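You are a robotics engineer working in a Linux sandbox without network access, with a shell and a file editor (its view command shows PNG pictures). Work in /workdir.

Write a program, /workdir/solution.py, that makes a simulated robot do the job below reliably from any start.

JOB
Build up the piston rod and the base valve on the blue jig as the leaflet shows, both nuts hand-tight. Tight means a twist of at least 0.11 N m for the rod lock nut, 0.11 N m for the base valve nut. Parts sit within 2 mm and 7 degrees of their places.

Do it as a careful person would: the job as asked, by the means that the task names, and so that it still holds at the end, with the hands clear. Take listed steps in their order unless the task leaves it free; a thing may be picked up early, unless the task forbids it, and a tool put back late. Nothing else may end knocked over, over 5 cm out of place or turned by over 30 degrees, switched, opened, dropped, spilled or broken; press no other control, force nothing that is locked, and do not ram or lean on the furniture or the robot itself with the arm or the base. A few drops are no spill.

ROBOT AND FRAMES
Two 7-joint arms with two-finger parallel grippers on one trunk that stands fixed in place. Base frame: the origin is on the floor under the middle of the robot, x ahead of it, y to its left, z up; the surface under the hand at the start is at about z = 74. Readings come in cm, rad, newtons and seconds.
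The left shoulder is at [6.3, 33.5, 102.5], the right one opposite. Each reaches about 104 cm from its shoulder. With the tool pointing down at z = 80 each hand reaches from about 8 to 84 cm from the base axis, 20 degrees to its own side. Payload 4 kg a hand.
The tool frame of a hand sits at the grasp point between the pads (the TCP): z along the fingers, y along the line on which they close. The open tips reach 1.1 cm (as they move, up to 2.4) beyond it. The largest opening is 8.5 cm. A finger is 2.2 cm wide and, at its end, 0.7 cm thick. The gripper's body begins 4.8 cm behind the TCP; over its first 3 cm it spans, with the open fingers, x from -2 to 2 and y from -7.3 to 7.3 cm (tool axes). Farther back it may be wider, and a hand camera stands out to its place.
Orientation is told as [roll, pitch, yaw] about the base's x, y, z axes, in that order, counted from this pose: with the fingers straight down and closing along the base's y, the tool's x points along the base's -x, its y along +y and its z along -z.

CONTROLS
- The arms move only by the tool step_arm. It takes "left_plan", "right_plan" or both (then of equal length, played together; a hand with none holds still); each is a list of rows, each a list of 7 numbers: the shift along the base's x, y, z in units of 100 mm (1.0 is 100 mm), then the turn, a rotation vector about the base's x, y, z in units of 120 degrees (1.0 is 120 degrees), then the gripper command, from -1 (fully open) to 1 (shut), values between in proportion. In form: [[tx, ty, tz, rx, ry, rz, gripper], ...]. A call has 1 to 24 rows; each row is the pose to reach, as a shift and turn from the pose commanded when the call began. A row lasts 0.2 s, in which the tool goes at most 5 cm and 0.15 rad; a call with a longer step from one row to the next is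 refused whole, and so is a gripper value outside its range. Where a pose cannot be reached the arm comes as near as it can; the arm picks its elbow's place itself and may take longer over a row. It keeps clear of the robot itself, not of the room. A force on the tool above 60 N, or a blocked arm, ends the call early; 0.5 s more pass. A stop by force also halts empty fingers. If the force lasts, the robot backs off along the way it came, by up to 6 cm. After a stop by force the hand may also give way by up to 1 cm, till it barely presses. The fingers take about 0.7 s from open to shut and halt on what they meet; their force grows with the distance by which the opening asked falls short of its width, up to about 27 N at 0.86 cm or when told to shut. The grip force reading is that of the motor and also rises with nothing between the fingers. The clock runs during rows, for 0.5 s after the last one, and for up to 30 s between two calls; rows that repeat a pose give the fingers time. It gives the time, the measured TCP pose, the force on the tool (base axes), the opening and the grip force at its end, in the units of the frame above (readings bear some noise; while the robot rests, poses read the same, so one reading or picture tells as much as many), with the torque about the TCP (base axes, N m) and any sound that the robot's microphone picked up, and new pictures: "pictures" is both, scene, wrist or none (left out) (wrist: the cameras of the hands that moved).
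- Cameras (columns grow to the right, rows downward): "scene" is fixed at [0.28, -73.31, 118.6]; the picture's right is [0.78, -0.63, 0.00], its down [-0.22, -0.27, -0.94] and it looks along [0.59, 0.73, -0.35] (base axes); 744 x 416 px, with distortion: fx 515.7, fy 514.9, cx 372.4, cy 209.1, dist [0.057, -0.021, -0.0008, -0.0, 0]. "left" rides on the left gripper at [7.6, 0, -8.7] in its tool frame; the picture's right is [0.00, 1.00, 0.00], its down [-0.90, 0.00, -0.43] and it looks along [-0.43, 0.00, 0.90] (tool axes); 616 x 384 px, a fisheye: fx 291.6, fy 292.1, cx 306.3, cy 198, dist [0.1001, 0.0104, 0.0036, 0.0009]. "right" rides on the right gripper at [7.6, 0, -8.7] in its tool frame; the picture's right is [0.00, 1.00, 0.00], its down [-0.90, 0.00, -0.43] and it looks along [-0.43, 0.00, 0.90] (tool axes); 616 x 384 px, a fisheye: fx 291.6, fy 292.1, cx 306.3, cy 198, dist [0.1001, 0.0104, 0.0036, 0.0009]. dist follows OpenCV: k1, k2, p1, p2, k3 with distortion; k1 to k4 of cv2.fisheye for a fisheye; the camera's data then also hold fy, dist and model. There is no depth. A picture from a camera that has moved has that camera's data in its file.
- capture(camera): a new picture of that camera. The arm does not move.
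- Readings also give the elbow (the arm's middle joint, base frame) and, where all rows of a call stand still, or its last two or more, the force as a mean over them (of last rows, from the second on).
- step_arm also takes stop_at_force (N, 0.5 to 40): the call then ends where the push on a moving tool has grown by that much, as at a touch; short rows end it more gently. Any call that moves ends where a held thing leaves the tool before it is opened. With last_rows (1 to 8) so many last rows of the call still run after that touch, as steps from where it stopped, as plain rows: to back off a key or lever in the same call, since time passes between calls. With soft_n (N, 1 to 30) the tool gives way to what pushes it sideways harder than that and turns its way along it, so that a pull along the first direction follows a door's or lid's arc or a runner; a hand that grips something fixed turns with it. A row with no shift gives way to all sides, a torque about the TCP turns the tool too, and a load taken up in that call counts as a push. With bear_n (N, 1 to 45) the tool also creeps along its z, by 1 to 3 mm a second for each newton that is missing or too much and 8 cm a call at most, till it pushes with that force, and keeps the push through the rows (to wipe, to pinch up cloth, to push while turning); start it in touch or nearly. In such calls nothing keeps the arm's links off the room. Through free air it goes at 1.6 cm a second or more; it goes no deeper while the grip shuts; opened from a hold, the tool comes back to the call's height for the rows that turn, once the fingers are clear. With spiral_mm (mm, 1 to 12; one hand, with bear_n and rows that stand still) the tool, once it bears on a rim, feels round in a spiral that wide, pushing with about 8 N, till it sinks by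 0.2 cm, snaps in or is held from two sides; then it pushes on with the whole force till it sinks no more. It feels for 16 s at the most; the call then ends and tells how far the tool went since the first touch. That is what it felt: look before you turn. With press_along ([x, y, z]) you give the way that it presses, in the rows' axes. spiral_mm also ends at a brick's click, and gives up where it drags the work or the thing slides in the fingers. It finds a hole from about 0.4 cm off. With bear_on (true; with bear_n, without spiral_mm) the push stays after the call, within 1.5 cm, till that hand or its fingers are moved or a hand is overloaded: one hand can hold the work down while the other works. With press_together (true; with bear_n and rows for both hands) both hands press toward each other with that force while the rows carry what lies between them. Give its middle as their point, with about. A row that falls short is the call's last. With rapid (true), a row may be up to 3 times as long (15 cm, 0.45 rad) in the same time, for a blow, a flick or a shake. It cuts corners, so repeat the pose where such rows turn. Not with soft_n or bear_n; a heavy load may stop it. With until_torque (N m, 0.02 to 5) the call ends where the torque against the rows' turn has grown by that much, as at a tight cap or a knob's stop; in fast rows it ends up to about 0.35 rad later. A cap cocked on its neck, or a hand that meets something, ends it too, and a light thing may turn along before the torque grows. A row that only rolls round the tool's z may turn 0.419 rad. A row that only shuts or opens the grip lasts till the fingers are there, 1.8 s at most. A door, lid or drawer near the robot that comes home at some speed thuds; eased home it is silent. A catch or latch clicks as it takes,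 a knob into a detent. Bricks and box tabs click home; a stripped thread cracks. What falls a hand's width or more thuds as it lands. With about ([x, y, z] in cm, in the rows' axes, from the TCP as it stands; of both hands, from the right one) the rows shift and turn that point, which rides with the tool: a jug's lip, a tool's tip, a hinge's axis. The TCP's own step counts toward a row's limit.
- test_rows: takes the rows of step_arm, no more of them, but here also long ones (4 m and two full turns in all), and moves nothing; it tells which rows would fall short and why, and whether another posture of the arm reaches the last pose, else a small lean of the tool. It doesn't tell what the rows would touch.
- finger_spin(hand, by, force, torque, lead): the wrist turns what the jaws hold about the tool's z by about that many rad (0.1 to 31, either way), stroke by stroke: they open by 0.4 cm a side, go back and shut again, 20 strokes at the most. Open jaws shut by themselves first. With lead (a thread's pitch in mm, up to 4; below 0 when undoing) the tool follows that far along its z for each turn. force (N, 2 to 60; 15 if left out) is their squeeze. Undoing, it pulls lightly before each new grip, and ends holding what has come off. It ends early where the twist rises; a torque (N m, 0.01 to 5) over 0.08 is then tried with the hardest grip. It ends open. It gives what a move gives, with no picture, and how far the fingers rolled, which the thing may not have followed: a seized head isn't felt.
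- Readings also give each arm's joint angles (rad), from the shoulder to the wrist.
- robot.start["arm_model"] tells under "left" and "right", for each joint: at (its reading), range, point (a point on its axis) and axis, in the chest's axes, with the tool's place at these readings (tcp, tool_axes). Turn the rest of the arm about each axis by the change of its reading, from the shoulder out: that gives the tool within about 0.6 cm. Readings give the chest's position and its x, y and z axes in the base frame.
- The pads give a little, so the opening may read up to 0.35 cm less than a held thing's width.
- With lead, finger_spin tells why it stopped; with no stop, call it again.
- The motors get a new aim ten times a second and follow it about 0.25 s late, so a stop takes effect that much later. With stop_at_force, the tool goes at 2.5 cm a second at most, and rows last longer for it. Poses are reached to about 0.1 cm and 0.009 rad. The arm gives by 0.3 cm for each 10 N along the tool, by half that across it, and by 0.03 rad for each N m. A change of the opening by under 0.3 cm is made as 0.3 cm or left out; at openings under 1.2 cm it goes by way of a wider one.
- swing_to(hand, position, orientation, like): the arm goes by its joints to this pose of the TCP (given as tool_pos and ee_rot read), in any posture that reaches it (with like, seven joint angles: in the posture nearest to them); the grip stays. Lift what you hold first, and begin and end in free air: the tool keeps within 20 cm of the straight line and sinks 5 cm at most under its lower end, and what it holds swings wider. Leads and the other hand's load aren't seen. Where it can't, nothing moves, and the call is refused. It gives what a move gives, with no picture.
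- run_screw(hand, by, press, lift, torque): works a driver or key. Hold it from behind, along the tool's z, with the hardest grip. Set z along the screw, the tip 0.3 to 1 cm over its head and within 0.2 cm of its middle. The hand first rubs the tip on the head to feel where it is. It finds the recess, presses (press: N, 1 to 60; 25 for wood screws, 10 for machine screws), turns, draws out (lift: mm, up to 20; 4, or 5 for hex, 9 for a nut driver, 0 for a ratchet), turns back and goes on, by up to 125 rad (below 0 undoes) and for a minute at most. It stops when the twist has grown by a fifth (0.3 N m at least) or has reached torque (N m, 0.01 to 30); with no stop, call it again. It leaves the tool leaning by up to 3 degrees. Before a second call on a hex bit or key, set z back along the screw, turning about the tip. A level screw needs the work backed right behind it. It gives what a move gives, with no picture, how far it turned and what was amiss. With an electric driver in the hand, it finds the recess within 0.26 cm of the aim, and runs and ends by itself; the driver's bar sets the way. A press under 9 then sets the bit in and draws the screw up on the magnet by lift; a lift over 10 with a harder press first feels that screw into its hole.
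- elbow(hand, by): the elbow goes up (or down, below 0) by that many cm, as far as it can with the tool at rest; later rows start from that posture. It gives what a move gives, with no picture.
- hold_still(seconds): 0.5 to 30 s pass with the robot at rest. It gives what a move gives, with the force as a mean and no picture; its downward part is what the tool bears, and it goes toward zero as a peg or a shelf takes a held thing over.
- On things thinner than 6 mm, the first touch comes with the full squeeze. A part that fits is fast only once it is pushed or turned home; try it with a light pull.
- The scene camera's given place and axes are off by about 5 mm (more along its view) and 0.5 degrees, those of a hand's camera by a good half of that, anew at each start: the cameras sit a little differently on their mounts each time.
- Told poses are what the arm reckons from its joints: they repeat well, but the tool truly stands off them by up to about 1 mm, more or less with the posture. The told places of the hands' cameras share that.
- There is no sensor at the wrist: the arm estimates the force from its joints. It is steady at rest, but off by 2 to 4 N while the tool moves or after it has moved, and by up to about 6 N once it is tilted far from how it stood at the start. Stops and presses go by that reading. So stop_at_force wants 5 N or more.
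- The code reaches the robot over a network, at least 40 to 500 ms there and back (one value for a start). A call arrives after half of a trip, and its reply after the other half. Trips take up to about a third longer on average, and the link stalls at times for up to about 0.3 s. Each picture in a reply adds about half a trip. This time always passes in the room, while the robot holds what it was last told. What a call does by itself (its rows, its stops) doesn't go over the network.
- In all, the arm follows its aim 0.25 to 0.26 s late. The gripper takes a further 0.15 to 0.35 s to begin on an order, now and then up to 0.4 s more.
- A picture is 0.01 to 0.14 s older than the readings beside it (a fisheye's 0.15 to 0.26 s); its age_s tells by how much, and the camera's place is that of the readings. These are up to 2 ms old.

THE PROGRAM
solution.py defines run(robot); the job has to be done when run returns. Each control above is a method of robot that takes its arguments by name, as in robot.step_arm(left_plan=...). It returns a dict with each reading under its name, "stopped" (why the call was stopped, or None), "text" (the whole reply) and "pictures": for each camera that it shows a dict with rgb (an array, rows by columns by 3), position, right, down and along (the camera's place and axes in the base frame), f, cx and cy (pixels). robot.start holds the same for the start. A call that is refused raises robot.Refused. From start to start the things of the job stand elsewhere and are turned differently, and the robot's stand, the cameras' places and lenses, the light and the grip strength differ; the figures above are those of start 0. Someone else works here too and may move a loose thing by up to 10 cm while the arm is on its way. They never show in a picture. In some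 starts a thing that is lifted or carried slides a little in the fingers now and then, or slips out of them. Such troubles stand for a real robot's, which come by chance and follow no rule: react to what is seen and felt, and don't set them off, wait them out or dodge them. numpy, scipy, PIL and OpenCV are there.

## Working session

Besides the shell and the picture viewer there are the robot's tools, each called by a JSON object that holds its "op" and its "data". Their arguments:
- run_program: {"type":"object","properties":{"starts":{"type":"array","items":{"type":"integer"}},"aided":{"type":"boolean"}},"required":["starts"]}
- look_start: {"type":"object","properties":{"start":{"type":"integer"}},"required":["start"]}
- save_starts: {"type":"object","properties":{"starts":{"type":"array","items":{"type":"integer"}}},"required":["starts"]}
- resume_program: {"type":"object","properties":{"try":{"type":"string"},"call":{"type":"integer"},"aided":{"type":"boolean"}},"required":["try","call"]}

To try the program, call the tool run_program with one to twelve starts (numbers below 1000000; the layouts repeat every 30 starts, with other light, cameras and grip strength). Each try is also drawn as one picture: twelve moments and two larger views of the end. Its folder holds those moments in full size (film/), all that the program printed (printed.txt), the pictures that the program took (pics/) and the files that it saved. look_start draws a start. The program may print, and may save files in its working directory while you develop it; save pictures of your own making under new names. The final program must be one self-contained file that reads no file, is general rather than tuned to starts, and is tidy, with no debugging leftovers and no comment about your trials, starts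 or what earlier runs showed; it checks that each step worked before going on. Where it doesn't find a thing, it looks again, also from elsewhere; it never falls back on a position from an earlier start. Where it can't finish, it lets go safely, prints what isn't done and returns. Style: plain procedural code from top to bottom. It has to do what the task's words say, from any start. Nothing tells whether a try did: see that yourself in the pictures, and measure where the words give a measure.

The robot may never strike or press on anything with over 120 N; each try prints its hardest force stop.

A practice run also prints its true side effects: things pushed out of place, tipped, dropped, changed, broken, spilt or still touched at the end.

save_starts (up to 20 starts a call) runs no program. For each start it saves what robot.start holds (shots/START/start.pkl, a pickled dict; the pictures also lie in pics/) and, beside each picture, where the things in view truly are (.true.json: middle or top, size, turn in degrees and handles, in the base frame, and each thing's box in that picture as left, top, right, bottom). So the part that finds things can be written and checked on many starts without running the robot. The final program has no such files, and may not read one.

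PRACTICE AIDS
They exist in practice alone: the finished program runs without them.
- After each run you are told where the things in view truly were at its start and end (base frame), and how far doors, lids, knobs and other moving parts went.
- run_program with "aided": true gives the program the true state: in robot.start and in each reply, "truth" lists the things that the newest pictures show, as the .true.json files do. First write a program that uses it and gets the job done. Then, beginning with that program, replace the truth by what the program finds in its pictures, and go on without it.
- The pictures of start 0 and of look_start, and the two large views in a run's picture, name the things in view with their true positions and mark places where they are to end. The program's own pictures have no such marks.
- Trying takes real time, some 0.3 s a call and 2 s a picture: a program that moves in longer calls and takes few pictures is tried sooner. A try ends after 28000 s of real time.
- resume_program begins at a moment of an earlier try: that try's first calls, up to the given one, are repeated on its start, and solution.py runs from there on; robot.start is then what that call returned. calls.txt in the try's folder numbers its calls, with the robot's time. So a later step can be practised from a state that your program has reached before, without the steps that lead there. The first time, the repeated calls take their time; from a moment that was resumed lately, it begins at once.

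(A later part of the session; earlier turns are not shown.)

```bash
cd /workdir/dev; cat p2_see.py
```

```text
# ---------------------------------------------------------------- finding things

def sample(view, points):
    """The tones at these points, and where the picture shows them free of the fingers."""
    pixels = project(view, points).astype(np.float32)
    column, row = pixels[..., 0], pixels[..., 1]
    aside = np.abs(column - view["cx"])
    clear = (row > 3) & (aside < 300) & ((row < 215) | ((row < 330) & (aside < 11 * view["opening"] - 10)))
    return cv2.remap(view["tone"], column, row, cv2.INTER_LINEAR), clear


def level_grid(centre, half, step, z):
    xs, ys = (c + np.arange(-round(h / step), round(h / step) + 1) * step for c, h in zip(centre, half))
    return np.stack(np.meshgrid(xs, ys, [z], indexing="ij"), -1)[:, :, 0]


def fused(views, grid):
    """Tones on the grid as the median of the three steepest views, and where any view shows it."""
    layers, slants = [], []
    for view in views:
        tone, clear = sample(view, grid)
        ray = grid - view["place"]
        layers.append(tone)
        slants.append(np.where(clear, np.hypot(ray[..., 0], ray[..., 1]) / -ray[..., 2], 9))
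    order = np.argsort(slants, axis=0)[:3]
    layers = np.take_along_axis(np.array(layers), order[..., None], 0)
    slants = np.take_along_axis(np.array(slants), order, 0)
    return np.median(np.where(slants[..., None] < 1.1, layers, layers[0]), axis=0), slants[0] < 1.1


def large_patches(mask):
    labels, _ = ndimage.label(mask)
    return (labels > 0) & (np.bincount(labels.ravel())[labels] * CELL ** 2 > 25)


def bare_bench(tone, seen):
    colour = np.hypot(tone[..., 0], tone[..., 1])
    green = ((colour < 0.1) & seen).astype(np.float32)
    light = cv2.GaussianBlur(tone[..., 2] * green, (0, 0), 14) / (cv2.GaussianBlur(green, (0, 0), 14) + 1e-3)
    odd = np.hypot(colour, 0.3 * (tone[..., 2] - light))
    return large_patches((cv2.GaussianBlur(odd, (0, 0), 1) < 0.15) & seen)


def bare_board(tone, seen):
    return large_patches((np.hypot(tone[..., 0] - 0.35, tone[..., 1] - 0.09) < 0.15) & (tone[..., 2] > 0.15) & seen)


def on_plate(plate, along, across):
    middle, angle = plate
    return middle + along * heading(angle) + across * heading(angle + 90)


def beyond(points, plate, size):
    """How far the points lie outside the edge of a plate, given as its middle and heading."""
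    offset = points[..., :2] - plate[0]
    return np.maximum(np.abs(offset @ heading(plate[1])) - size[0] / 2, np.abs(offset @ heading(plate[1] + 90)) - size[1] / 2)


def find_plate(mask, grid, size):
    """Middle and heading of the rectangle of this size that the mask fills best, or None."""
    around, coarse = level_grid((0, 0), (12.6, 12.6), 2 * CELL, 0), mask[::2, ::2].astype(np.float32)
    best, plate = 0.55, None
    for angle in range(0, 180, 2):
        edge = beyond(around, ((0, 0), angle), size)
        inner, outer = (edge < 0) & (edge > -1.5), (edge > 0) & (edge < 1.5)
        fill = cv2.filter2D(coarse, -1, inner / inner.sum() - outer / outer.sum())
        if fill.max() > best:
            best, plate = fill.max(), (grid[::2, ::2, :2].reshape(-1, 2)[fill.argmax()], angle)
    return plate


def find_jig(tone, grid):
    """The blue plate, heading from the nest toward the rod's clamp, or None."""
    blue = (tone[..., 1] > 0.5) & (tone[..., 0] < 0.2)
    jig = find_plate(blue, grid, JIG_SIZE)
    if jig is None:
        return None
    ends = [beyond(grid, (on_plate(jig, along, 0), jig[1]), (4.5, 4.5)) < 0 for along in (4.5, -4.5)]
    return jig[0], jig[1] + (0 if tone[..., 2][ends[0]].mean() > tone[..., 2][ends[1]].mean() else 180)


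def find_leaflet(bench, grid):
    """The x of the leaflet's foot and the y of its two ends, or None."""
    rows, columns = np.flatnonzero(bench.sum(axis=1) > 60), np.flatnonzero(bench.sum(axis=0) > 60)
    inner = np.s_[rows[0] + 15:rows[-1] - 15, columns[0] + 15:columns[-1] - 15]
    labels, count = ndimage.label(ndimage.binary_opening(~bench[inner], np.ones((3, 3)), iterations=18))
    best = None
    for label in np.unique(labels[-20:]):
        points = grid[inner][labels == label]
        if label and (best is None or len(points) > len(best)):
            best = points
    if best is None:
        return None
    foot = best[best[:, 0] < best[:, 0].min() + 2.5]
    return best[:, 0].min(), foot[:, 1].min(), foot[:, 1].max()


def pegs():
    return [on_plate(now.board, along, across) for along in (-5.6, 0, 5.6) for across in (-2.8, 2.8)]


def ground(points):
    """The height of the jig's plate, the disc board or the bench under these points."""
    on_jig, on_board = beyond(points, now.jig, JIG_SIZE) < -0.25, beyond(points, now.board, BOARD_SIZE) < -0.25
    return np.where(on_jig, JIG_TOP, np.where(on_board, BOARD_TOP, TABLE))


def small_things(tone, seen, bench, grid):
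    """Spots that have the size of a part: each one's place, and its looks (radius, rim tones, core blueness)."""
    ground = bench | (beyond(grid, now.jig, JIG_SIZE) < 0.3) | (beyond(grid, now.board, BOARD_SIZE) < 0.3)
    depth = cv2.GaussianBlur(ndimage.distance_transform_edt(~ground) * CELL, (0, 0), 1)
    peaks = (depth == ndimage.maximum_filter(depth, 19)) & (depth > 0.5) & (depth < 2.7)
    spots = []
    for i, j in np.argwhere(peaks):
        near = np.s_[max(i - 25, 0):i + 26, max(j - 25, 0):j + 26]
        places, radius = grid[near][..., :2], depth[i, j] + 0.1
        away = np.linalg.norm(places - grid[i, j, :2], axis=-1)
        if not seen[near][away < radius + 0.3].all() or ground[near][np.abs(away - radius - 0.7) < 0.15].mean() < 0.6:
            continue
        body = ~ground[near] & (away < radius + 0.4)
        xy, radius = places[body].mean(axis=0), np.sqrt(body.sum() / np.pi) * CELL
        away = np.linalg.norm(places - xy, axis=-1)
        rim = np.median(tone[near][(away > 0.45 * radius) & (away < 0.8 * radius)], axis=0)
        if all(np.linalg.norm(xy - other) > 1.4 for other, _ in spots):
            spots.append((xy, np.r_[radius, rim, tone[near][away < 0.4, 1].mean()]))
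    return spots


def new_patches(tone, seen, bench, grid):
    """Place and tones of each patch of a part's size that was not there at first, and is no stack on a post."""
    new = (np.linalg.norm((tone - now.first_map) * [1, 1, 0.4], axis=-1) > 0.18) & seen & ~bench & ~bare_board(tone, seen)
    new &= ndimage.distance_transform_edt(~bench) * CELL < 6
    for along, _, _ in POSTS.values():
        new &= np.linalg.norm(grid[..., :2] - on_plate(now.jig, along, 0), axis=-1) > 2.4
    labels, count = ndimage.label(ndimage.binary_opening(new, np.ones((3, 3))))
    patches = [labels == label for label in np.flatnonzero(np.abs(np.bincount(labels.ravel()) * CELL ** 2 - 12.7) < 12)]
    return [(grid[patch][:, :2].mean(axis=0), np.median(tone[patch], axis=0)) for patch in patches]


def rings(view, centres, radii):
    """Tones on level circles round each centre, as centre x radius x direction x tone."""
    angles = np.arange(0, 360, 7.5)
    offsets = np.r_[heading(angles), [0 * angles]].T * np.asarray(radii)[:, None, None]
    pixels = project(view, np.reshape(centres, (-1, 1, 3)) + offsets.reshape(-1, 3)).astype(np.float32)
    tone = cv2.remap(view["tone"], pixels[..., 0], pixels[..., 1], cv2.INTER_LINEAR)
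    return tone.reshape(-1, len(radii), len(angles), 3)


def round_centre(view, guess, inner, outer, reach):
    """The point near the guess, at its height, round which edges between these radii run most evenly."""
    centre, radii = np.array(guess, float), np.arange(inner - 0.06, outer + 0.12, 0.06)
    for half, step in ((reach, 0.12), (0.12, 0.04), (0.04, 0.01)):
        centres = level_grid(centre[:2], (half, half), step, centre[2]).reshape(-1, 3)
        tone = rings(view, centres, radii) * [1, 1, 0.6]
        edges = tone[:, 2:] - tone[:, :-2]
        edges /= np.sqrt(1 + (edges ** 2).sum(axis=-1, keepdims=True) / 0.3 ** 2)
        centre = centres[(edges.mean(axis=2) ** 2).sum(axis=(1, 2)).argmax()]
    return centre


def screw_pixel(view, guess):
    """Where the picture shows the jig's screw that is near this point, or None."""
    centre = np.array(guess)
    for _ in range(5):
        grid = level_grid(centre[:2], (0.92, 0.92), 0.04, centre[2])
        tone, clear = sample(view, grid)
        away, blue = np.linalg.norm(grid - centre, axis=-1), tone[..., 1] - tone[..., 0]
        plate, head = np.percentile(blue[away < 0.8], 75), np.percentile(blue[away < 0.6], 10)
        weight = np.clip(2 * (plate - blue) / (plate - head + 1e-3) - 0.5, 0, 1) * (away < 0.68)
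        if not clear.all() or plate - head < 0.35 or not weight.any():
            return None
        centre = np.tensordot(weight, grid) / weight.sum()
    alone = np.percentile(blue[np.abs(away - 0.7) < 0.05], 5) > 0.6 * plate + 0.4 * head
    return project(view, centre) if alone and 0.35 < weight.sum() * 0.04 ** 2 < 1.0 else None


def screws_of(jig):
    return np.array([[*on_plate(jig, along, across), SCREW_TOP] for along in (-8.8, 8.8) for across in (-3.3, 3.3)])


def fit_mount(views):
    """The camera's mount and the jig's place that best explain where the views show its screws, or None."""
    def misses(values):
        screws = screws_of((values[6:8], values[8]))
        pixels = [project(mounted(view, values[:6]), screws[k]) - pixel for view, k, pixel in sightings]
        return np.r_[np.ravel(pixels), values[:3], values[3:6] * 50]

    values = np.r_[np.zeros(6), now.jig[0], now.jig[1]]
    for _ in range(3):
        sightings = [(view, k, screw_pixel(mounted(view, values[:6]), screw))
                     for view in views for k, screw in enumerate(screws_of((values[6:8], values[8])))]
        sightings = [sighting for sighting in sightings if sighting[2] is not None]
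        if len(sightings) < 4:
            return None
        fit = optimize.least_squares(misses, values, x_scale="jac", loss="soft_l1", f_scale=0.5)
        values = fit.x
    good = len(sightings) >= 10 and np.median(np.abs(fit.fun)) < 0.5
    return (values[:6], (values[6:8], values[8])) if good else None


def corner_heading(view, centre, radius):
    """Where a corner of the hexagon round this centre points."""
    tone = rings(view, centre, [radius - 0.06, radius, radius + 0.06, radius + 0.4])[0] * [1, 1, 0.4]
    inside = np.linalg.norm(tone[:3] - np.median(tone[3], axis=0), axis=-1).mean(axis=0)
    return np.degrees(np.angle(inside @ np.exp(6j * np.radians(np.arange(0, 360, 7.5))))) / 6


def part_centre(view, name, xy, foot, reach):
    part = PARTS[name]
    radii = POSTS["bolt"][2] if name == "valve bolt" else (0.35, part.size / 2 + 0.15)
    return round_centre(view, [*xy, foot + part.height], *radii, reach)[:2]


def face_share(view, name, xy, foot, glare=0.0):
    """How much of the way round this place the picture shows the top of this part, whitened by up to so much glare."""
    part = PARTS[name]
    tone = rings(view, [*xy, foot + (0.7 if name == "valve bolt" else part.height)], [part.ring])[0, 0]
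    red, blue, light = np.subtract(part.face, GREY)
    logs = np.log(np.exp([light + red, light + blue, light]) + np.linspace(0, glare, 15)[:, None])
    faces = np.c_[logs[:, :2] - logs[:, 2:], logs[:, 2]] + GREY
    return (np.linalg.norm((tone[:, None] - faces) * [1, 1, 0.4], axis=-1).min(axis=1) < 0.25).mean()


# ---------------------------------------------------------------- telling how a part lies

def sections(name):
    part = PARTS[name]
    return ONE_WAY.get(name, (part.height, part.size, part.size))


def circle(width, height, toward, lean):
    """Points round a part's axis, which leans from upright toward a heading."""
    side, ahead, (cos, sin) = np.r_[heading(toward + 90), 0], np.r_[heading(toward), 0], heading(lean)
    up = np.array([0, 0, 1])
    return heading(np.arange(0, 360, 15)).T * width / 2 @ [cos * ahead - sin * up, side] + height * (sin * ahead + cos * up)


def rims(name, toward, lean):
    """Four circles that outline a part, counted from the middle of its widest section."""
    part, (base, neck, top) = PARTS[name], sections(name)
    outline = (part.size, 0), (part.size, base), (neck, base), (top, part.height)
    return np.array([circle(width, height - base / 2, toward, lean) for width, height in outline])


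def resting(outline, xy):
    """Where the middle of the widest section is when a part with this outline rests at this place."""
    return np.array([*xy, (ground(outline + [*xy, 0]) - outline[..., 2]).max()])


def standing_out(view, grid):
    """How clearly each point of the grid differs from the bench and from the plates there, with holes filled."""
    tone, clear = sample(view, grid)
    odd = np.linalg.norm(tone * [1, 1, 0.2], axis=-1)
    for plate, size in ((now.jig, JIG_SIZE), (now.board, BOARD_SIZE)):
        edge = beyond(grid, plate, size)
        if (edge < -0.3).sum() > 500:
            own = np.median(tone[edge < -0.3], axis=0)
            odd = np.where(edge < 0.8, np.minimum(odd, np.linalg.norm((tone - own) * [1, 1, 0.3], axis=-1)), odd)
    odd = cv2.morphologyEx((np.clip(odd / 0.12 - 0.7, 0, 1) * clear).astype(np.float32), cv2.MORPH_CLOSE, np.ones((3, 3)))
    return np.maximum(odd, ndimage.binary_erosion(ndimage.binary_fill_holes(odd > 0.5))).astype(np.float32)


def outline_match(views, masks, grid, points):
    """How well the views show something inside these rims and nothing just outside, up to 1."""
    total, band = 0.0, cv2.getStructuringElement(cv2.MORPH_ELLIPSE, (7, 7))
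    for view, mask in zip(views, masks):
        ray = points - view["place"]
        flat = view["place"] + ray * (grid[0, 0, 2] - view["place"][2]) / ray[..., 2:]
        cells = ((flat - grid[0, 0])[..., 1::-1] / (grid[1, 0, 0] - grid[0, 0, 0]) * 16).astype(np.int32)
        shape = np.zeros(mask.shape, np.uint8)
        for pair in (cells[:2], cells[2:]):
            cv2.fillConvexPoly(shape, cv2.convexHull(pair.reshape(-1, 2)), 1, shift=4)
        inside, inner, outer = (cv2.mean(mask, area)[0] for area in (shape, shape - cv2.erode(shape, band), cv2.dilate(shape, band) - shape))
        total += 0.3 * inside + 0.7 * inner - outer
    return total / len(views)


def fit_outline(views, name, guess):
    """How well the part's outline fits near this place, and where, toward what heading and by how much it leans."""
    def mismatch(values):
        outline = rims(name, *values[2:] * 40)
        return -outline_match(views, masks, grid, outline + resting(outline, values[:2]))

    def improved(values, step, tries):
        simplex = values + np.vstack([np.zeros(4), step * np.eye(4)])
        return optimize.minimize(mismatch, values, method="Nelder-Mead", options=dict(initial_simplex=simplex, maxfev=tries))

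    grid = level_grid(guess, (6, 6), 0.07, float(ground(guess)) + 0.5)
    masks = [standing_out(view, grid) for view in views]
    away = np.linalg.norm(grid[..., :2] - guess, axis=-1)
    filled = cv2.GaussianBlur(np.mean(masks, axis=0), (0, 0), PARTS[name].size / 0.25) * np.exp(-(away / 5) ** 2)
    xy = grid.reshape(-1, 3)[filled.argmax(), :2]
    lies = [(0, 0), (0, 180)] + [(toward, lean) for lean in (45, 100) for toward in range(0, 360, 45 if lean > 90 else 90)]
    fits = sorted((improved(np.r_[xy, np.divide(lie, 40)], 0.4, 70) for lie in lies), key=lambda fit: fit.fun)
    best = min((improved(fit.x, 0.2, 160) for fit in fits[:4]), key=lambda fit: fit.fun)
    lean = wrap(best.x[3] * 40)
    return -best.fun, best.x[:2], best.x[2] * 40 + 180 * (lean < 0), abs(lean)
```

```bash
cd /workdir/dev; cat p3_plan.py
```

```text
# ---------------------------------------------------------------- choosing poses

def finger_reach(width):
    return np.sqrt(5.749 ** 2 - (width / 2 - 0.57) ** 2) - 3.3


def grip_point(width, tilt):
    """Where a part's axis passes between the pads, level with their lowest corners, in the tool's frame."""
    ahead = 1.1 * max(1 - tilt / 38, 0) * heading(tilt)
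    return np.array([ahead[0] - 1.1, 0.0, finger_reach(width) + ahead[1]])


def pose_for(xy, z, azimuth, tilt, width):
    """The pose that puts the grip point at this place."""
    return pose_with(grip_point(width, tilt), np.array([*xy, z]), azimuth, tilt)


def hand_spheres(width):
    """Spheres (x, y, z, radius in the tool's frame) that cover the fingers, gripper, camera and wrist."""
    tip, half = finger_reach(width), width / 2
    chains = [((0, 0, -9.5, 4.2), (0, 0, -31, 5.2), 8), ((-3.6, 0, -8.8, 2.2), (-3.6, 0, -10.2, 2.2), 2),
              ((4, 0, -12, 1.3), (8.3, 0, -10, 2.1), 4), ((6.8, -3.2, -15.3, 2.2), (6.8, 3.2, -15.3, 2.2), 4)]
    for side in (-1, 1):
        knuckle, joint = (0, side * (half + 1.1), tip - 4, 1.4), (0, side * 5.6, -6.3, 1.8)
        chains += [((x, side * (half + 0.35), tip - 0.3, 0.45), knuckle, 7) for x in (-0.8, 0, 0.8)]
        chains += [(knuckle, joint, 6), (joint, (0, 0, -7, 2.5), 4)]
    return np.vstack([np.linspace(*chain) for chain in chains])


def block(xy, top, radius=0.0, half=(0.0, 0.0), angle=0.0):
    """A thing that stands on the bench, as an upright box with rounded corners."""
    return [*xy, *half, *heading(angle), radius, top]


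def gaps(spheres, blocks):
    """The gap between each sphere (x, y, z, radius) and each block."""
    spheres, blocks = np.array(spheres)[:, None], np.array(blocks)
    dx, dy = spheres[..., 0] - blocks[:, 0], spheres[..., 1] - blocks[:, 1]
    along = np.abs(dx * blocks[:, 4] + dy * blocks[:, 5]) - blocks[:, 2]
    across = np.abs(dy * blocks[:, 4] - dx * blocks[:, 5]) - blocks[:, 3]
    aside = np.maximum(np.hypot(np.maximum(along, 0), np.maximum(across, 0)) - blocks[:, 6], 0)
    return np.hypot(aside, np.maximum(spheres[..., 2] - blocks[:, 7], 0)) - spheres[..., 3]


def clearance(hand, poses, width, blocks, load=0.0):
    """The least gap between the blocks and the hand, the forearm or a load of this radius, at any of these poses."""
    local, spheres = np.vstack([hand_spheres(width), [-0.5, 0, finger_reach(width) - 0.5, load]]), []
    for pose in poses:
        axes = tool_axes(*pose[3:])
        spheres.append(np.c_[pose[:3] + local[:, :3] @ axes.T, local[:, 3]])
        spheres.append(np.linspace([*(pose[:3] - 31 * axes[:, 2]), 5.5], [*arm_posture(hand, pose)[2], 5.5], 7))
    return gaps(np.vstack(spheres), blocks).min()


def strain(hand, pose):
    """How awkward a pose is for the arm; infinite where it is out of reach."""
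    joints, span, _ = arm_posture(hand, pose)
    if not 28 < span < 72.6 or abs(joints[5]) > 1.92 or abs(joints[6]) > 2.8 or abs(joints[0]) > 2:
        return np.inf
    return 0.3 * joints[6] ** 2 + 0.3 * joints[5] ** 2 + 0.02 * (max(span - 62, 0) ** 2 + max(38 - span, 0) ** 2)


def post_place(post):
    return on_plate(now.jig, POSTS[post][0], 0)


def blocks_for(hand, but=None):
    """All that this hand has to keep clear of, without the post or the thing that it is going to and what that lies on."""
    (foot, low, high), goal = now.leaflet, getattr(but, "xy", np.zeros(2))
    blocks = [block((foot + k + 10, (low + high) / 2), TABLE + 2.2 * k + 2.5, 0, (10.5, (high - low) / 2 + 0.7))
              for k in range(12)]
    blocks += [block(plate[0], top, 0, np.divide(size, 2), plate[1]) for plate, size, top in
               ((now.jig, JIG_SIZE, JIG_TOP), (now.board, BOARD_SIZE, BOARD_TOP)) if ground(goal) != top]
    blocks += [block(peg, PEG_TOP, 0.55) for peg in pegs() if np.linalg.norm(peg - goal) > 0.7]
    blocks += [block(screw[:2], SCREW_TOP + 0.2, 0.5) for screw in screws_of(now.jig)]
    blocks += [block(post_place("rod"), CLAMP_TOP, 0, (2.4, 2.4), now.jig[1]), block(rest_pose(hand)[:2] * [1, -1], 150, 9)]
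    stacked = [("rod", POSTS["rod"][1], 0.6), ("nest", POSTS["nest"][1], 1.6)]
    stacked += [(post, TABLE + seat + PARTS[name].height, PARTS[name].size / 2) for name, post, seat in now.done]
    blocks += [block(post_place(post), top, radius) for post, top, radius in stacked
               if but not in list(POSTS) or POSTS[post][0] != POSTS[but][0]]
    for thing in now.things:
        size, height = PARTS[thing.name][:2]
        if thing.lean != 0:
            size, height = size + height, max(size, height)
        if thing is not but:
            blocks.append(block(thing.xy, thing.foot + height, size / 2))
    return blocks


def way_cost(hand, way, widths, blocks):
    """What speaks against a way whose stretches are gone with these openings; infinite where it is barred."""
    cost = max(strain(hand, pose) for pose in way[1:])
    if not np.isfinite(cost + strain(hand, way[0])):
        return np.inf
    gap = min(clearance(hand, np.linspace(start, end, 4), width, blocks) for start, end, width in zip(way, way[1:], widths))
    return cost + 2 * max(2.2 - gap, 0) ** 2 if gap > 0.1 else np.inf


def above(xy, pose):
    """The pose that has the camera straight over this place, as high and turned as in the given pose."""
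    return camera_over(*xy, pose[2] + (tool_axes(*pose[3:]) @ CAMERA_PLACE)[2], *pose[3:])


def lift_for(thing):
    """How far above a thing's foot the pads' corners can take it."""
    return max(PARTS[thing.name].lift, float(ground(thing.xy)) - thing.foot)


def way_to_bench(hand, thing, azimuth, tilt, plumb_view=False):
    """Entry, viewing pose, hover and grip for a thing that stands upright."""
    grip, hover = (pose_for(thing.xy, z, azimuth, tilt, PARTS[thing.name].width) for z in (thing.foot + lift_for(thing), HOVER))
    viewing = above(thing.xy, hover) if plumb_view else hover
    return [entry_over(hand, viewing), viewing, hover, grip]


def way_between(hand, start, goal, width, load):
    """A free way for a load that keeps low over the bench, with one corner at which it changes height; or None."""
    (low, high), blocks = sorted((start, goal), key=lambda pose: pose[2]), blocks_for(hand)
    corners = [low[:2]] + [high[:2] + away * heading(angle) for away in (6, 11, 17, 24) for angle in range(0, 360, 30)]
    corners.sort(key=lambda xy: 0.4 * np.linalg.norm(xy - low[:2]) + np.linalg.norm(xy - high[:2]))
    needed = np.clip(clearance(hand, [start, goal], width, blocks, load) - 0.1, 0.1, 1.2)
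    for xy in corners:
        way = [np.r_[xy, start[2], high[3:]], np.r_[xy, goal[2], high[3:]], goal]
        poses = line_through([start, *way], 2, 5)
        if all(np.isfinite(strain(hand, pose)) for pose in poses) and clearance(hand, poses, width, blocks, load) > needed:
            if np.abs(np.diff([arm_posture(hand, pose)[0] for pose in poses], axis=0)).max() < 0.4:
                return way
    return None


def release_height(step):
    """How low the pads' corners go before the part is let go."""
    part, top, seat = PARTS[step[0]], POSTS[step[1]][1], TABLE + step[2]
    return seat + part.lift if step[1] == "nest" else max(seat + max(part.lift, 0) + 0.25, top - 12)


def way_to_post(hand, step, xy, azimuth, tilt):
    """Entry, a pose short of the post, a pose over it, and the pose where the part is let go."""
    part = PARTS[step[0]]
    over = pose_for(xy, POSTS[step[1]][1] + max(part.lift, 0) + 0.8, azimuth, tilt, part.width)
    short = shifted(over, *-6 * heading(azimuth), 0.5)
    return [entry_over(hand, short), short, over, pose_for(xy, release_height(step), azimuth, tilt, part.width)]


def post_cost(hand, step, azimuth, tilt, blocks):
    way = way_to_post(hand, step, post_place(step[1]), azimuth, tilt)
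    if step[0].endswith("nut"):
        stroke = [np.r_[way[-1][:3], azimuth + turn, 0] for turn in range(-120, 61, 15)]
        spin = arm_posture(hand, way[-1])[0][6] + SIDE[hand] * np.radians([-60, 120])
        if np.abs(spin).max() > 2.75 or clearance(hand, stroke, 3, blocks) < 0.5:
            return np.inf
    return way_cost(hand, way, [PARTS[step[0]].width + 1.2] * 3, blocks)


def tilts_for(step):
    """Nuts are turned with the hand as upright as the reach allows; a long way down the rod needs a leaning hand."""
    name, post, seat = step
    if name == "cone spring":
        return 0, 4, 7
    if not name.endswith("nut"):
        return (38, 33, 44, 50) if post == "rod" and TABLE + seat < SHOULDER else (38, 30, 46, 22)
    for tilt, hand, azimuth in product((0, 1.5, 3), SIDE, range(-60, 61, 10)):
        if np.isfinite(post_cost(hand, step, azimuth, tilt, blocks_for(hand, post))):
            return [tilt]
    return [4.5]


def spares_for(thing):
    """By how much the jaws may be wider than the thing as they go down; the cone spring is wedged between them."""
    return (0,) if thing.name == "cone spring" and thing.lean == 0 else (0.9, 0.5)


def choose(things, tilts, step=None):
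    """The best thing, hand, tilt and azimuths with which to take one of the things and to do the step, or None."""
    best, plan, azimuths = np.inf, None, np.arange(0, 360, 10)
    for tilt, hand in product(tilts, SIDE):
        blocks = blocks_for(hand, step and step[1])
        puts = np.array([post_cost(hand, step, wrap(now.jig[1] + 90 + a), tilt, blocks) if step else 0 for a in azimuths])
        for thing, azimuth, spare in product(things, azimuths, spares_for(things[0])):
            hexagon = step is not None and thing.corner is not None
            if hexagon and tilt < 5 and azimuth % 60:
                continue
            fitting = np.where((azimuths - azimuth) % 60 == 0, puts, np.inf) if hexagon and tilt > 5 else puts
            cost = fitting.min() + 0.15 * abs(tilt - tilts[0]) + 0.3 * (hand != now.hand) + 4 * (spare < 0.9)
            azimuth, width = wrap(azimuth + (thing.corner or 0)), PARTS[thing.name].width
            if cost < best and (hand, round(azimuth), tilt) not in thing.barred:
                way = way_to_bench(hand, thing, azimuth, tilt, step is not None)
                cost += way_cost(hand, way, (width + 3, width + spare, width + spare), blocks_for(hand, thing))
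                if cost < best:
                    best, plan = cost, SimpleNamespace(
                        thing=thing, hand=hand, way=way, take=azimuth, put=wrap(now.jig[1] + 90 + azimuths[fitting.argmin()]),
                        tilt=tilt, width=width, spare=spare, point=grip_point(width, tilt), lift=lift_for(thing),
                        rest=max(lift_for(thing), 0.06))
    return plan


def choose_views(xy):
    """The hand and the poses from which this place is best seen from above and from the sides."""
    best, choice = np.inf, (None, [])
    for z, hand, azimuth in product((93, 100, 112), SIDE, range(-120, 121, 30)):
        blocks, ahead, aside = blocks_for(hand), (z - TABLE) * heading(azimuth), (z - TABLE) * heading(azimuth + 90)
        poses = [camera_over(*xy + shift, z, azimuth, 25) for shift in (0, -0.6 * ahead, 0.1 * ahead + 0.6 * aside, 0.1 * ahead - 0.6 * aside)]
        costs = np.array([way_cost(hand, [entry_over(hand, poses[0]), poses[0], pose], (WIDE, WIDE), blocks) for pose in poses])
        cost = np.minimum(costs, 8).sum() + 0.8 * z
        if cost < best and np.isfinite(costs[0]):
            best, choice = cost, (hand, [pose for pose, cost in zip(poses, costs) if np.isfinite(cost)])
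    return choice


def turns_for(thing):
    """Grips for a fallen thing: cost, azimuth, width, the tilts for taking and laying down, and the lean left then."""
    size, height = PARTS[thing.name][:2]
    period, tipping = 360 if thing.name in ONE_WAY else 180, np.degrees(np.arctan2(size, height))
    grips = [(thing.toward, thing.lean), (thing.toward + 180, -thing.lean)]
    if thing.lean % 180 == 0:
        grips = [(azimuth, lean) for azimuth in range(0, 360, 30) for lean in {thing.lean, -thing.lean}]
    turns = []
    for (azimuth, lean), first in product(grips, np.linspace(LEAST_TILT, MOST_TILT, 9)):
        for cost, goal, slack in ((0, 0, tipping - 15), (0, np.copysign(period, lean), tipping - 15), (12, np.copysign(90, lean), 20), (24, lean, 1)):
            last = np.clip(first + lean - goal, LEAST_TILT, MOST_TILT)
            if abs(lean - goal - last + first) < slack:
                turns.append((cost + abs(lean - goal - last + first) / 10, azimuth, size, first, last, lean - last + first))
        if abs(abs(lean) - 90) < 30:
            turns.append((26, azimuth + 90, height, first, first, abs(lean)))
    return sorted(turns)


def over_corner(point, width, tilt):
    """How high a point between the pads lies over their lowest corner."""
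    return (finger_reach(width) - point[2]) * heading(tilt)[0] + point[0] * heading(tilt)[1] + 1.1 * abs(heading(tilt)[1])


def choose_turn(thing):
    """The best way to take a thing however it lies, and to lay it down upright or else nearer to that; or None."""
    best, plan, blocks = np.inf, None, {hand: blocks_for(hand, thing) for hand in SIDE}
    middle = resting(rims(thing.name, thing.toward, thing.lean), thing.xy)
    room = middle[2] - ground(thing.xy) - 0.1
    for (effort, azimuth, width, first, last, lean), hand in product(turns_for(thing), SIDE):
        if effort >= best or not np.isfinite(strain(hand, pose_for(thing.xy, middle[2], azimuth, first, 2))):
            continue
        depth = -rims(thing.name, 0, lean)[..., 2].min()
        for back, aside, spare in product((1, 0.5, 0.2), (0, -0.45, 0.45, -0.85, 0.85), (1.1, 0.6)):
            point = np.array([aside, 0, finger_reach(width) - back])
            rest = max(over_corner(point, width, last), depth) + 0.1
            cost = effort + 4 * (rest - depth) + abs(aside) + 0.2 / back + 3 * (spare < 1)
            if cost < best and over_corner(point, width, first) < room:
                grip = pose_with(point, middle, wrap(azimuth), first)
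                way = [entry_over(hand, grip), shifted(grip, dz=5), grip]
                cost += way_cost(hand, way, [width + spare] * 2, blocks[hand])
                if cost < best:
                    best, plan = cost, SimpleNamespace(thing=thing, hand=hand, way=way, tilt=last, width=width, spare=spare,
                                                       point=point, lift=None, rest=rest)
    return plan


def choose_place(plan):
    """A free place from which the step can be done with the held part, and the poses over it and down on it; or None."""
    hand, here, step = plan.hand, pose_of(plan.hand), now.todo[0]
    blocks, places = blocks_for(hand), level_grid((54, 0), (20, 52), 4, TABLE).reshape(-1, 3)
    room = gaps(np.c_[places, 0 * places[:, 0]], blocks).min(axis=1)
    reach = np.linalg.norm(places[:, :2] - [6, 33 * SIDE[hand]], axis=1)
    costs = 0.12 * np.linalg.norm(places[:, :2] - here[:2], axis=1) - 2 * np.minimum(room, 8) + np.maximum(np.abs(reach - 52) - 10, 0)
    for particular, place in product((True, False), places[np.argsort(costs)[:25]]):
        downs = [pose_with(plan.point, place + [0, 0, plan.rest], wrap(here[3] + turn), plan.tilt) for turn in range(-160, 181, 20)]
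        ways = [[entry_over(hand, down), shifted(down, dz=5), down] for down in downs]
        efforts = [way_cost(hand, way, [plan.width + 1.2] * 2, blocks) + abs(wrap(way[2][3] - here[3])) / 30 for way in ways]
        thing = new_thing(plan.thing.name, place[:2], TABLE, 0)
        if np.isfinite(min(efforts)) and (not particular or choose([thing], tilts_for(step), step)):
            return thing, ways[np.argmin(efforts)]
    return None
```

```bash
cd /workdir/dev; cat p4_job.py
```

```text
# ---------------------------------------------------------------- taking stock

def survey():
    """Pictures of the whole bench from above, each time from somewhat other places."""
    shift, views = (0, -4, 3)[now.surveys % 3], []
    now.surveys, now.surveyed_for = now.surveys + 1, now.todo[0]
    for hand, side in SIDE.items():
        poses = [camera_over(x + shift, side * (y + shift), 117, 0, tilt) for x, y, tilt in
                 ((34, 38, 15), (55, 38, 18), (76, 38, 32), (76, 12, 32), (55, 12, 18), (34, 12, 15))]
        travel(hand, poses[0])
        for pose in poses:
            move(hand, pose, width=WIDE)
            views.append(look(hand))
    return views


def bench_map(views):
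    grid = level_grid((62, 0), (42, 70), CELL, TABLE + 0.6)
    return (*fused([mounted(view, now.mount[view["hand"]]) for view in views], grid), grid)


def calibrate(hand):
    """Finds the mount of this hand's camera, and the jig's exact place, from several views of the jig."""
    ahead = np.degrees(np.arctan2(now.jig[0][1] - 33 * SIDE[hand], now.jig[0][0] - 6))
    views = []
    for extra in (0, 4):
        poses = [camera_over(*now.jig[0] - (back + extra) * heading(ahead + turn), z, ahead + turn, tilt + 2 * extra)
                 for back, z, turn, tilt in ((2, 119, 0, 25), (6, 111, -70, 28), (2, 111, 0, 12), (6, 111, 70, 28), (6, 111, 0, 45))]
        travel(hand, entry_over(hand, poses[0]))
        for pose in poses:
            if np.isfinite(strain(hand, pose)):
                move(hand, pose, width=WIDE)
                views.append(look(hand))
        fit = fit_mount(views)
        if fit is not None:
            now.mount[hand], now.jig = fit
            now.jig_for[hand] = now.jig
            return True
    return False


def new_thing(name, xy, foot, lean):
    """A loose part; its lean is 0 when it stands upright, and None while that is not known."""
    return SimpleNamespace(name=name, xy=xy, foot=foot, lean=lean, toward=0.0, corner=None, barred=[])


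def forget(thing):
    now.things = [other for other in now.things if other is not thing]


def known_as(name, xy, foot):
    """The thing of this name that was at this place before, or None."""
    return next((thing for thing in now.things if thing.name == name and np.linalg.norm(thing.xy - xy) < 0.9
                 and (thing.foot == PEG_SEAT) == (foot == PEG_SEAT)), None)


def unlikeness(name, xy, foot, looks):
    """What speaks against a spot being this part; one that has fallen may look quite other than upright."""
    cost = np.nansum(((looks - PARTS[name].spot) / [0.13, 0.07, 0.07, 0.17, 0.1]) ** 2)
    if foot == PEG_SEAT:
        cost += 99 * (PARTS[name].lift > 0)
    else:
        cost = min(cost + 6 * (PARTS[name].lift < 0) + 12 * np.isnan(looks[0]), 20 + np.log1p(cost))
    cost += 12 * sum(name == other and np.linalg.norm(xy - place) < 1.5 for other, place in now.not_there)
    return cost - 8 * (known_as(name, xy, foot) is not None)


def take_stock(views):
    """Finds the leaflet and the disc board, and tells apart the parts that are still to be fitted."""
    tone, seen, grid = bench_map(views)
    bench, first = bare_bench(tone, seen), now.first_map is None
    now.leaflet = now.leaflet or find_leaflet(bench, grid)
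    now.board = find_plate(bare_board(tone, seen), grid, BOARD_SIZE) or now.board
    if now.board is None or now.leaflet is None:
        return False
    now.first_map = tone if first else now.first_map
    spots = [(xy, TABLE, looks) for xy, looks in small_things(tone, seen, bench, grid)]
    spots += [(xy, float(ground(xy)), np.r_[np.nan, tones, np.nan]) for xy, tones in new_patches(tone, seen, bench, grid)
              if all(np.linalg.norm(xy - other) > looks[0] + 0.5 for other, _, looks in spots)]
    views = [mounted(view, now.mount[view["hand"]]) for view in views]
    for peg in pegs():
        around = level_grid(peg, (1, 1), 0.1, PEG_SEAT + 0.2)
        rim = fused(views, around)[0][np.abs(np.linalg.norm(around[..., :2] - peg, axis=-1) - 0.7) < 0.15]
        spots.append((peg, PEG_SEAT, np.r_[np.nan, np.median(rim, axis=0), np.nan]))
    names = [step[0] for step in now.todo]
    costs = np.array([[unlikeness(name, *spot) for name in names] for spot in spots])
    found = [(names[j], *spots[i][:2]) for i, j in zip(*optimize.linear_sum_assignment(np.minimum(costs, 30))) if costs[i, j] < 30]
    now.things = [known_as(name, xy, foot) or new_thing(name, xy, foot, 0 if first or foot == PEG_SEAT else None)
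                  for name, xy, foot in found]
    return True


def get_bearings():
    for _ in range(3):
        views = survey()
        tone, _, grid = bench_map(views)
        now.jig = find_jig(tone, grid)
        if now.jig is not None and calibrate("right") and calibrate("left") and take_stock(views):
            return True
    return False


def sight(hand, step, azimuth, tilt):
    """Where the top of the step's post is for this hand, as seen from straight above in its working posture."""
    along, top, radii = POSTS[step[1]]
    key = hand, step[1], round(azimuth / 10), tilt
    if key not in now.sighted:
        xy = on_plate(now.jig_for[hand], along, 0)
        pose = pose_for(xy, top + 2.3, azimuth, tilt, 2)
        arrived = travel(hand, entry_over(hand, above(xy, pose)))
        for _ in range(4):
            if not (arrived and move(hand, above(xy, pose), width=5, hold=2)):
                return xy
            xy, before = round_centre(look(hand), [*xy, top], *radii, 0.12)[:2], xy
            if np.linalg.norm(xy - before) < 0.035:
                break
        now.sighted[key] = xy
    return now.sighted[key]


def inspect(thing):
    """Looks at a thing from close by and from several sides to tell how it lies; forgets it if it is not there."""
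    (hand, poses), name, views = choose_views(thing.xy), thing.name, []
    if poses and travel(hand, entry_over(hand, poses[0])):
        views = [look(hand) for pose in poses if move(hand, poses[0], pose, width=WIDE, hold=1)]
        move(hand, poses[0], entry_over(hand, poses[0]))
    match, xy, toward, lean = fit_outline(views, name, thing.xy) if views else (0, None, 0, 0)
    if match < 0.5:
        now.not_there.append((name, thing.xy))
        forget(thing)
        return
    if (name not in ONE_WAY and lean > 90):
        toward, lean = toward + 180, 180 - lean
    thing.xy, thing.toward, thing.lean = xy, toward, 0 if lean < 15 else 180 if lean > 165 else lean
    thing.foot, thing.corner, thing.barred = float(ground(xy)), None, []


# ---------------------------------------------------------------- taking a part

def place_in_hand(plan, view):
    """Where the held part's axis and foot belong."""
    place = view["tcp"] + view["tool"] @ plan.point
    return place[:2], place[2] - plan.lift


def holds(plan):
    """Whether the part is between the fingers; the cone spring's light grip tells nothing, so its purple is looked for."""
    if plan.thing.name == "cone spring" and plan.thing.lean == 0:
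        view = look(plan.hand)
        xy, foot = place_in_hand(plan, view)
        return (rings(view, [*xy, foot + 0.6], (0.6, 0.7, 0.8, 0.9, 1.0))[..., :2] > 0.4).all(axis=-1).mean() > 0.4
    return max(plan.width - 0.75, 0.12) < opening(plan.hand) < plan.width + 0.45


def strangers_near(view, thing):
    grid = level_grid(thing.xy, (12, 12), CELL, TABLE + 0.6)
    tone, seen = sample(view, grid)
    places = [xy for xy, _ in small_things(tone, seen, bare_bench(tone, seen), grid) if np.linalg.norm(xy - thing.xy) < 7]
    return any(min(np.linalg.norm(xy - known.xy) for known in now.things) > 1.5 for xy in places)


def wedge(hand, grip):
    """Slides the pads down the cone spring's flanks till they bear lightly, as a squeeze would shoot it out."""
    free = opening(hand)
    for height in np.arange(0.35, -0.12, -0.05):
        lower(hand, shifted(grip, dz=height), 0.2, 12)
        if now.reply[hand + "_finger_force"] >= 1.2 or opening(hand) > free + 0.07:
            return


def grasp(plan, hover, grip):
    """Goes down over the thing, takes it between the fingers and lifts it; tells whether it came along."""
    hand, thing, width = plan.hand, plan.thing, plan.width
    cone, thin = thing.name == "cone spring" and thing.lean == 0, plan.lift == 0
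    if move(hand, hover, width=width + plan.spare, hold=4) and lower(hand, shifted(grip, dz=0.6), 0.4, 9):
        if cone:
            wedge(hand, grip)
        else:
            if thin:
                lower(hand, shifted(grip, dz=-0.4), 0.05, 5)
            elif not lower(hand, grip, 0.15, 9):
                move(hand, shifted(pose_of(hand), dz=0.1))
            jaws(hand, max(width - 1, 0))
            if not holds(plan):
                jaws(hand, width + plan.spare)
        move(hand, shifted(grip, dz=2), step=0.3)
    move(hand, hover, step=1.5)
    if holds(plan):
        forget(thing)
        return True
    thing.lean = None
    return False


def take(plan):
    """Makes sure of the planned thing from close by and lifts it; where it is not as planned, notes that instead."""
    thing, hand, (entry, viewing) = plan.thing, plan.hand, plan.way[:2]
    if not (travel(hand, entry) and move(hand, viewing, width=plan.width + 3, hold=1)):
        thing.barred.append((hand, round(plan.take), plan.tilt))
        return False
    view, crowded = look(hand), False
    xy = part_centre(view, thing.name, thing.xy, thing.foot, 0.84)
    shift, thing.xy = np.linalg.norm(xy - thing.xy), xy
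    if face_share(view, thing.name, xy, thing.foot) < 0.7:
        thing.lean = None
    elif now.surveyed_for is not now.todo[0] and strangers_near(view, thing):
        crowded = True
    elif thing.name.endswith(("nut", "bolt")) and thing.corner is None:
        thing.corner = corner_heading(view, [*xy, thing.foot + 0.7], 0.92)
    elif shift < 0.6 and grasp(plan, *way_to_bench(hand, thing, plan.take, plan.tilt)[2:]):
        return True
    move(hand, viewing, entry)
    if crowded:
        take_stock(survey())
    return False


def carry(plan, goal):
    """Takes the held part to a pose, low over the bench where such a way is free; tells whether the hand got there."""
    hand = plan.hand
    way = way_between(hand, pose_of(hand), goal, plan.width, PARTS[plan.thing.name].size / 2)
    if way is not None and move(hand, *way, step=3, hold=1):
        return True
    return holds(plan) and travel(hand, entry_over(hand, goal)) and move(hand, goal, step=3, hold=1)


def set_down(plan):
    """Lays the held part on a free place of the bench, or back where it was if there is none."""
    hand, back = plan.hand, (plan.thing, [plan.way[0], *plan.way[-2:]])
    thing, (entry, hover, down) = choose_place(plan) or back
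    carry(plan, hover)
    if not holds(plan):
        take_stock(survey())
        return
    if lower(hand, shifted(down, dz=1), 0.4, 9):
        lower(hand, down, 0.1, 6)
    jaws(hand, plan.width + 1.2)
    move(hand, hover, entry, step=2)
    thing.lean = 0 if plan.thing.lean == 0 else None
    now.things.append(thing)


def turn_over(thing):
    """Tries to lay a thing, however it lies, upright on a free place; tells whether there is any way to take it."""
    plan = choose_turn(thing)
    if plan is not None and travel(plan.hand, plan.way[0]) and grasp(plan, *plan.way[1:]):
        set_down(plan)
    return plan is not None


def stand_up(name):
    """Sees to it that a part of this name is known to stand upright; tells whether that came about."""
    last_survey = now.surveys + 6
    for _ in range(24):
        things = [thing for thing in now.things if thing.name == name]
        if any(thing.lean == 0 for thing in things):
            return True
        if not things and now.surveys >= last_survey:
            break
        if not things:
            take_stock(survey())
        elif things[0].lean is None:
            inspect(things[0])
        elif not turn_over(things[0]):
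            break
    return False


# ---------------------------------------------------------------- fitting a part

def offset_in_hand(plan):
    """How far the held part's middle lies from its place between the pads; an upright hand's camera tells that only sideways."""
    view, across = look(plan.hand), heading(plan.put + 90)
    xy, foot = place_in_hand(plan, view)
    offset = part_centre(view, plan.thing.name, xy, foot, 0 if plan.thing.name == "valve bolt" else 0.6) - xy
    return offset if plan.tilt > 15 else across * (offset @ across)


def held_at(plan, foot, shift=0.0, twist=0.0):
    """The pose that has the held part on its post's axis, with its foot at this height."""
    return pose_for(plan.post + shift, foot + plan.lift, plan.put + twist, plan.tilt, plan.width)


def ease_past(plan, ledge, lowest, hexagon):
    """Lowers the held part slowly past a ledge; where it catches, lifts it and tries a little to the side."""
    end = max(ledge - 0.7, lowest)
    for count, (radius, angle) in enumerate(NUDGES):
        shift, twist = radius * heading(plan.put + angle), hexagon * (0, 5, -5)[count % 3]
        move(plan.hand, at_height(pose_of(plan.hand), held_at(plan, ledge + 0.35)[2]), held_at(plan, ledge + 0.35, shift, twist))
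        lower(plan.hand, held_at(plan, end, shift, twist), 0.08, 7)
        if pose_of(plan.hand)[2] < held_at(plan, end)[2] + 0.2:
            plan.post, plan.put = plan.post + shift, plan.put + twist
            return True
    return False


def thread_on(plan, step):
    """Slides the held part down its post, with care at the tip and at the rod's shoulder; tells whether it got to its seat."""
    lowest = release_height(step) - plan.lift
    for ledge in [POSTS[step[1]][1]] + [SHOULDER] * (step[1] == "rod" and lowest < SHOULDER):
        lower(plan.hand, held_at(plan, ledge + 0.35), 0.45, 10)
        if not ease_past(plan, ledge, lowest, step[1] == "nest"):
            return False
    any(lower(plan.hand, held_at(plan, lowest), 0.4, force) for force in (10, 10, 16))
    return pose_of(plan.hand)[2] < held_at(plan, lowest)[2] + 0.4


def run_down(hand, start, way):
    """Turns the nut stroke by stroke; it is tight when, at the end of its way, it forces the shut jaws apart (0.2 N m or more)."""
    sunk = 0.0
    for _ in range(32):
        jaws(hand, 0)
        if opening(hand) < NUT_FLATS - 0.3:
            return False
        free = opening(hand) < NUT_FLATS + 0.1
        move(hand, shifted(start, dz=-sunk - PITCH / 3))
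        for _ in range(3):
            roll(hand, -40)
            if free and opening(hand) > NUT_FLATS + 0.1 and sunk > way - 0.35:
                return True
        sunk = min(sunk + PITCH / 3, way + 0.1)
        jaws(hand, NUT_FLATS + 1)
        roll(hand, wrap(start[3] - pose_of(hand)[3]))
    return False


def screw_on(plan, step):
    """Sets the held nut on the thread and runs it down; tells whether it came tight on its seat."""
    hand, top = plan.hand, POSTS[step[1]][1]
    move(hand, held_at(plan, top + 0.4))
    if lower(hand, held_at(plan, top - 0.55), 0.05, 5) or pose_of(hand)[2] > held_at(plan, top + 0.3)[2]:
        return False
    return run_down(hand, at_height(held_at(plan, top), pose_of(hand)[2]), top - TABLE - step[2])


def put_on(plan, step):
    """Carries the held part to its post and fits it; tells whether it is in its place."""
    hand, name, axis = plan.hand, plan.thing.name, plan.post
    entry, short, over, _ = way_to_post(hand, step, axis, plan.put, plan.tilt)
    arrived = carry(plan, short)
    if not holds(plan):
        take_stock(survey())
        return False
    offset = offset_in_hand(plan)
    if not arrived or np.linalg.norm(offset) > 0.55:
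        set_down(plan)
        return False
    plan.post = axis - offset
    move(hand, at_height(held_at(plan, TABLE), over[2]), step=1.5, hold=1)
    done = screw_on(plan, step) if name.endswith("nut") else thread_on(plan, step)
    held = name.endswith("nut") and done or holds(plan)
    if held and not done:
        move(hand, over, step=0.5)
        move(hand, short)
        set_down(plan)
        return False
    jaws(hand, plan.width + 1.2)
    clear = shifted(over, dz=0.5) if plan.tilt < 15 else shifted(pose_of(hand), dz=0.3)
    move(hand, clear, shifted(clear, *-6 * heading(plan.put), 0.5), step=1.5)
    seen = face_share(look(hand), name, axis, TABLE + step[2], glare=1.4 if held else 0.5)
    move(hand, short, entry)
    if held or (seen > 0.4 and not name.endswith("nut")):
        return True
    take_stock(survey())
    return False


def fit(step):
    """Does one step of the leaflet; a part that no hand can take as the step needs is first moved to where one can."""
    for _ in range(20):
        if not stand_up(step[0]):
            return False
        things = [thing for thing in now.things if thing.name == step[0] and thing.lean == 0]
        direct = choose(things, tilts_for(step), step)
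        plan = direct or choose(things, (0, 7, 38, 30, 46, 22, 54, 14) if step[0] == "cone spring" else (38, 30, 46, 22, 54, 14, 7, 0))
        if plan is None:
            if turn_over(things[0]):
                continue
            return False
        now.hand, plan.post = plan.hand, direct and sight(plan.hand, step, plan.put, plan.tilt)
        if take(plan):
            if not direct:
                set_down(plan)
            elif put_on(plan, step):
                return True
    return False


def run(robot):
    now.robot, now.hand, now.aim = robot, None, {}
    for hand in SIDE:
        note(hand, robot.start)
    now.grip, now.mount = {hand: -1.0 for hand in SIDE}, {hand: np.zeros(6) for hand in SIDE}
    now.todo, now.things, now.not_there, now.sighted, now.jig_for = list(STEPS), [], [], {}, {}
    now.done, now.surveys, now.leaflet, now.board, now.first_map = [], 0, None, None, None
    if get_bearings():
        while now.todo and fit(now.todo[0]):
            now.done.append(now.todo.pop(0))
    for hand in SIDE:
        park(hand)
    print("Not fitted: " + ", ".join(step[0] for step in now.todo) if now.todo else "All parts are fitted and both nuts are tight.")
```

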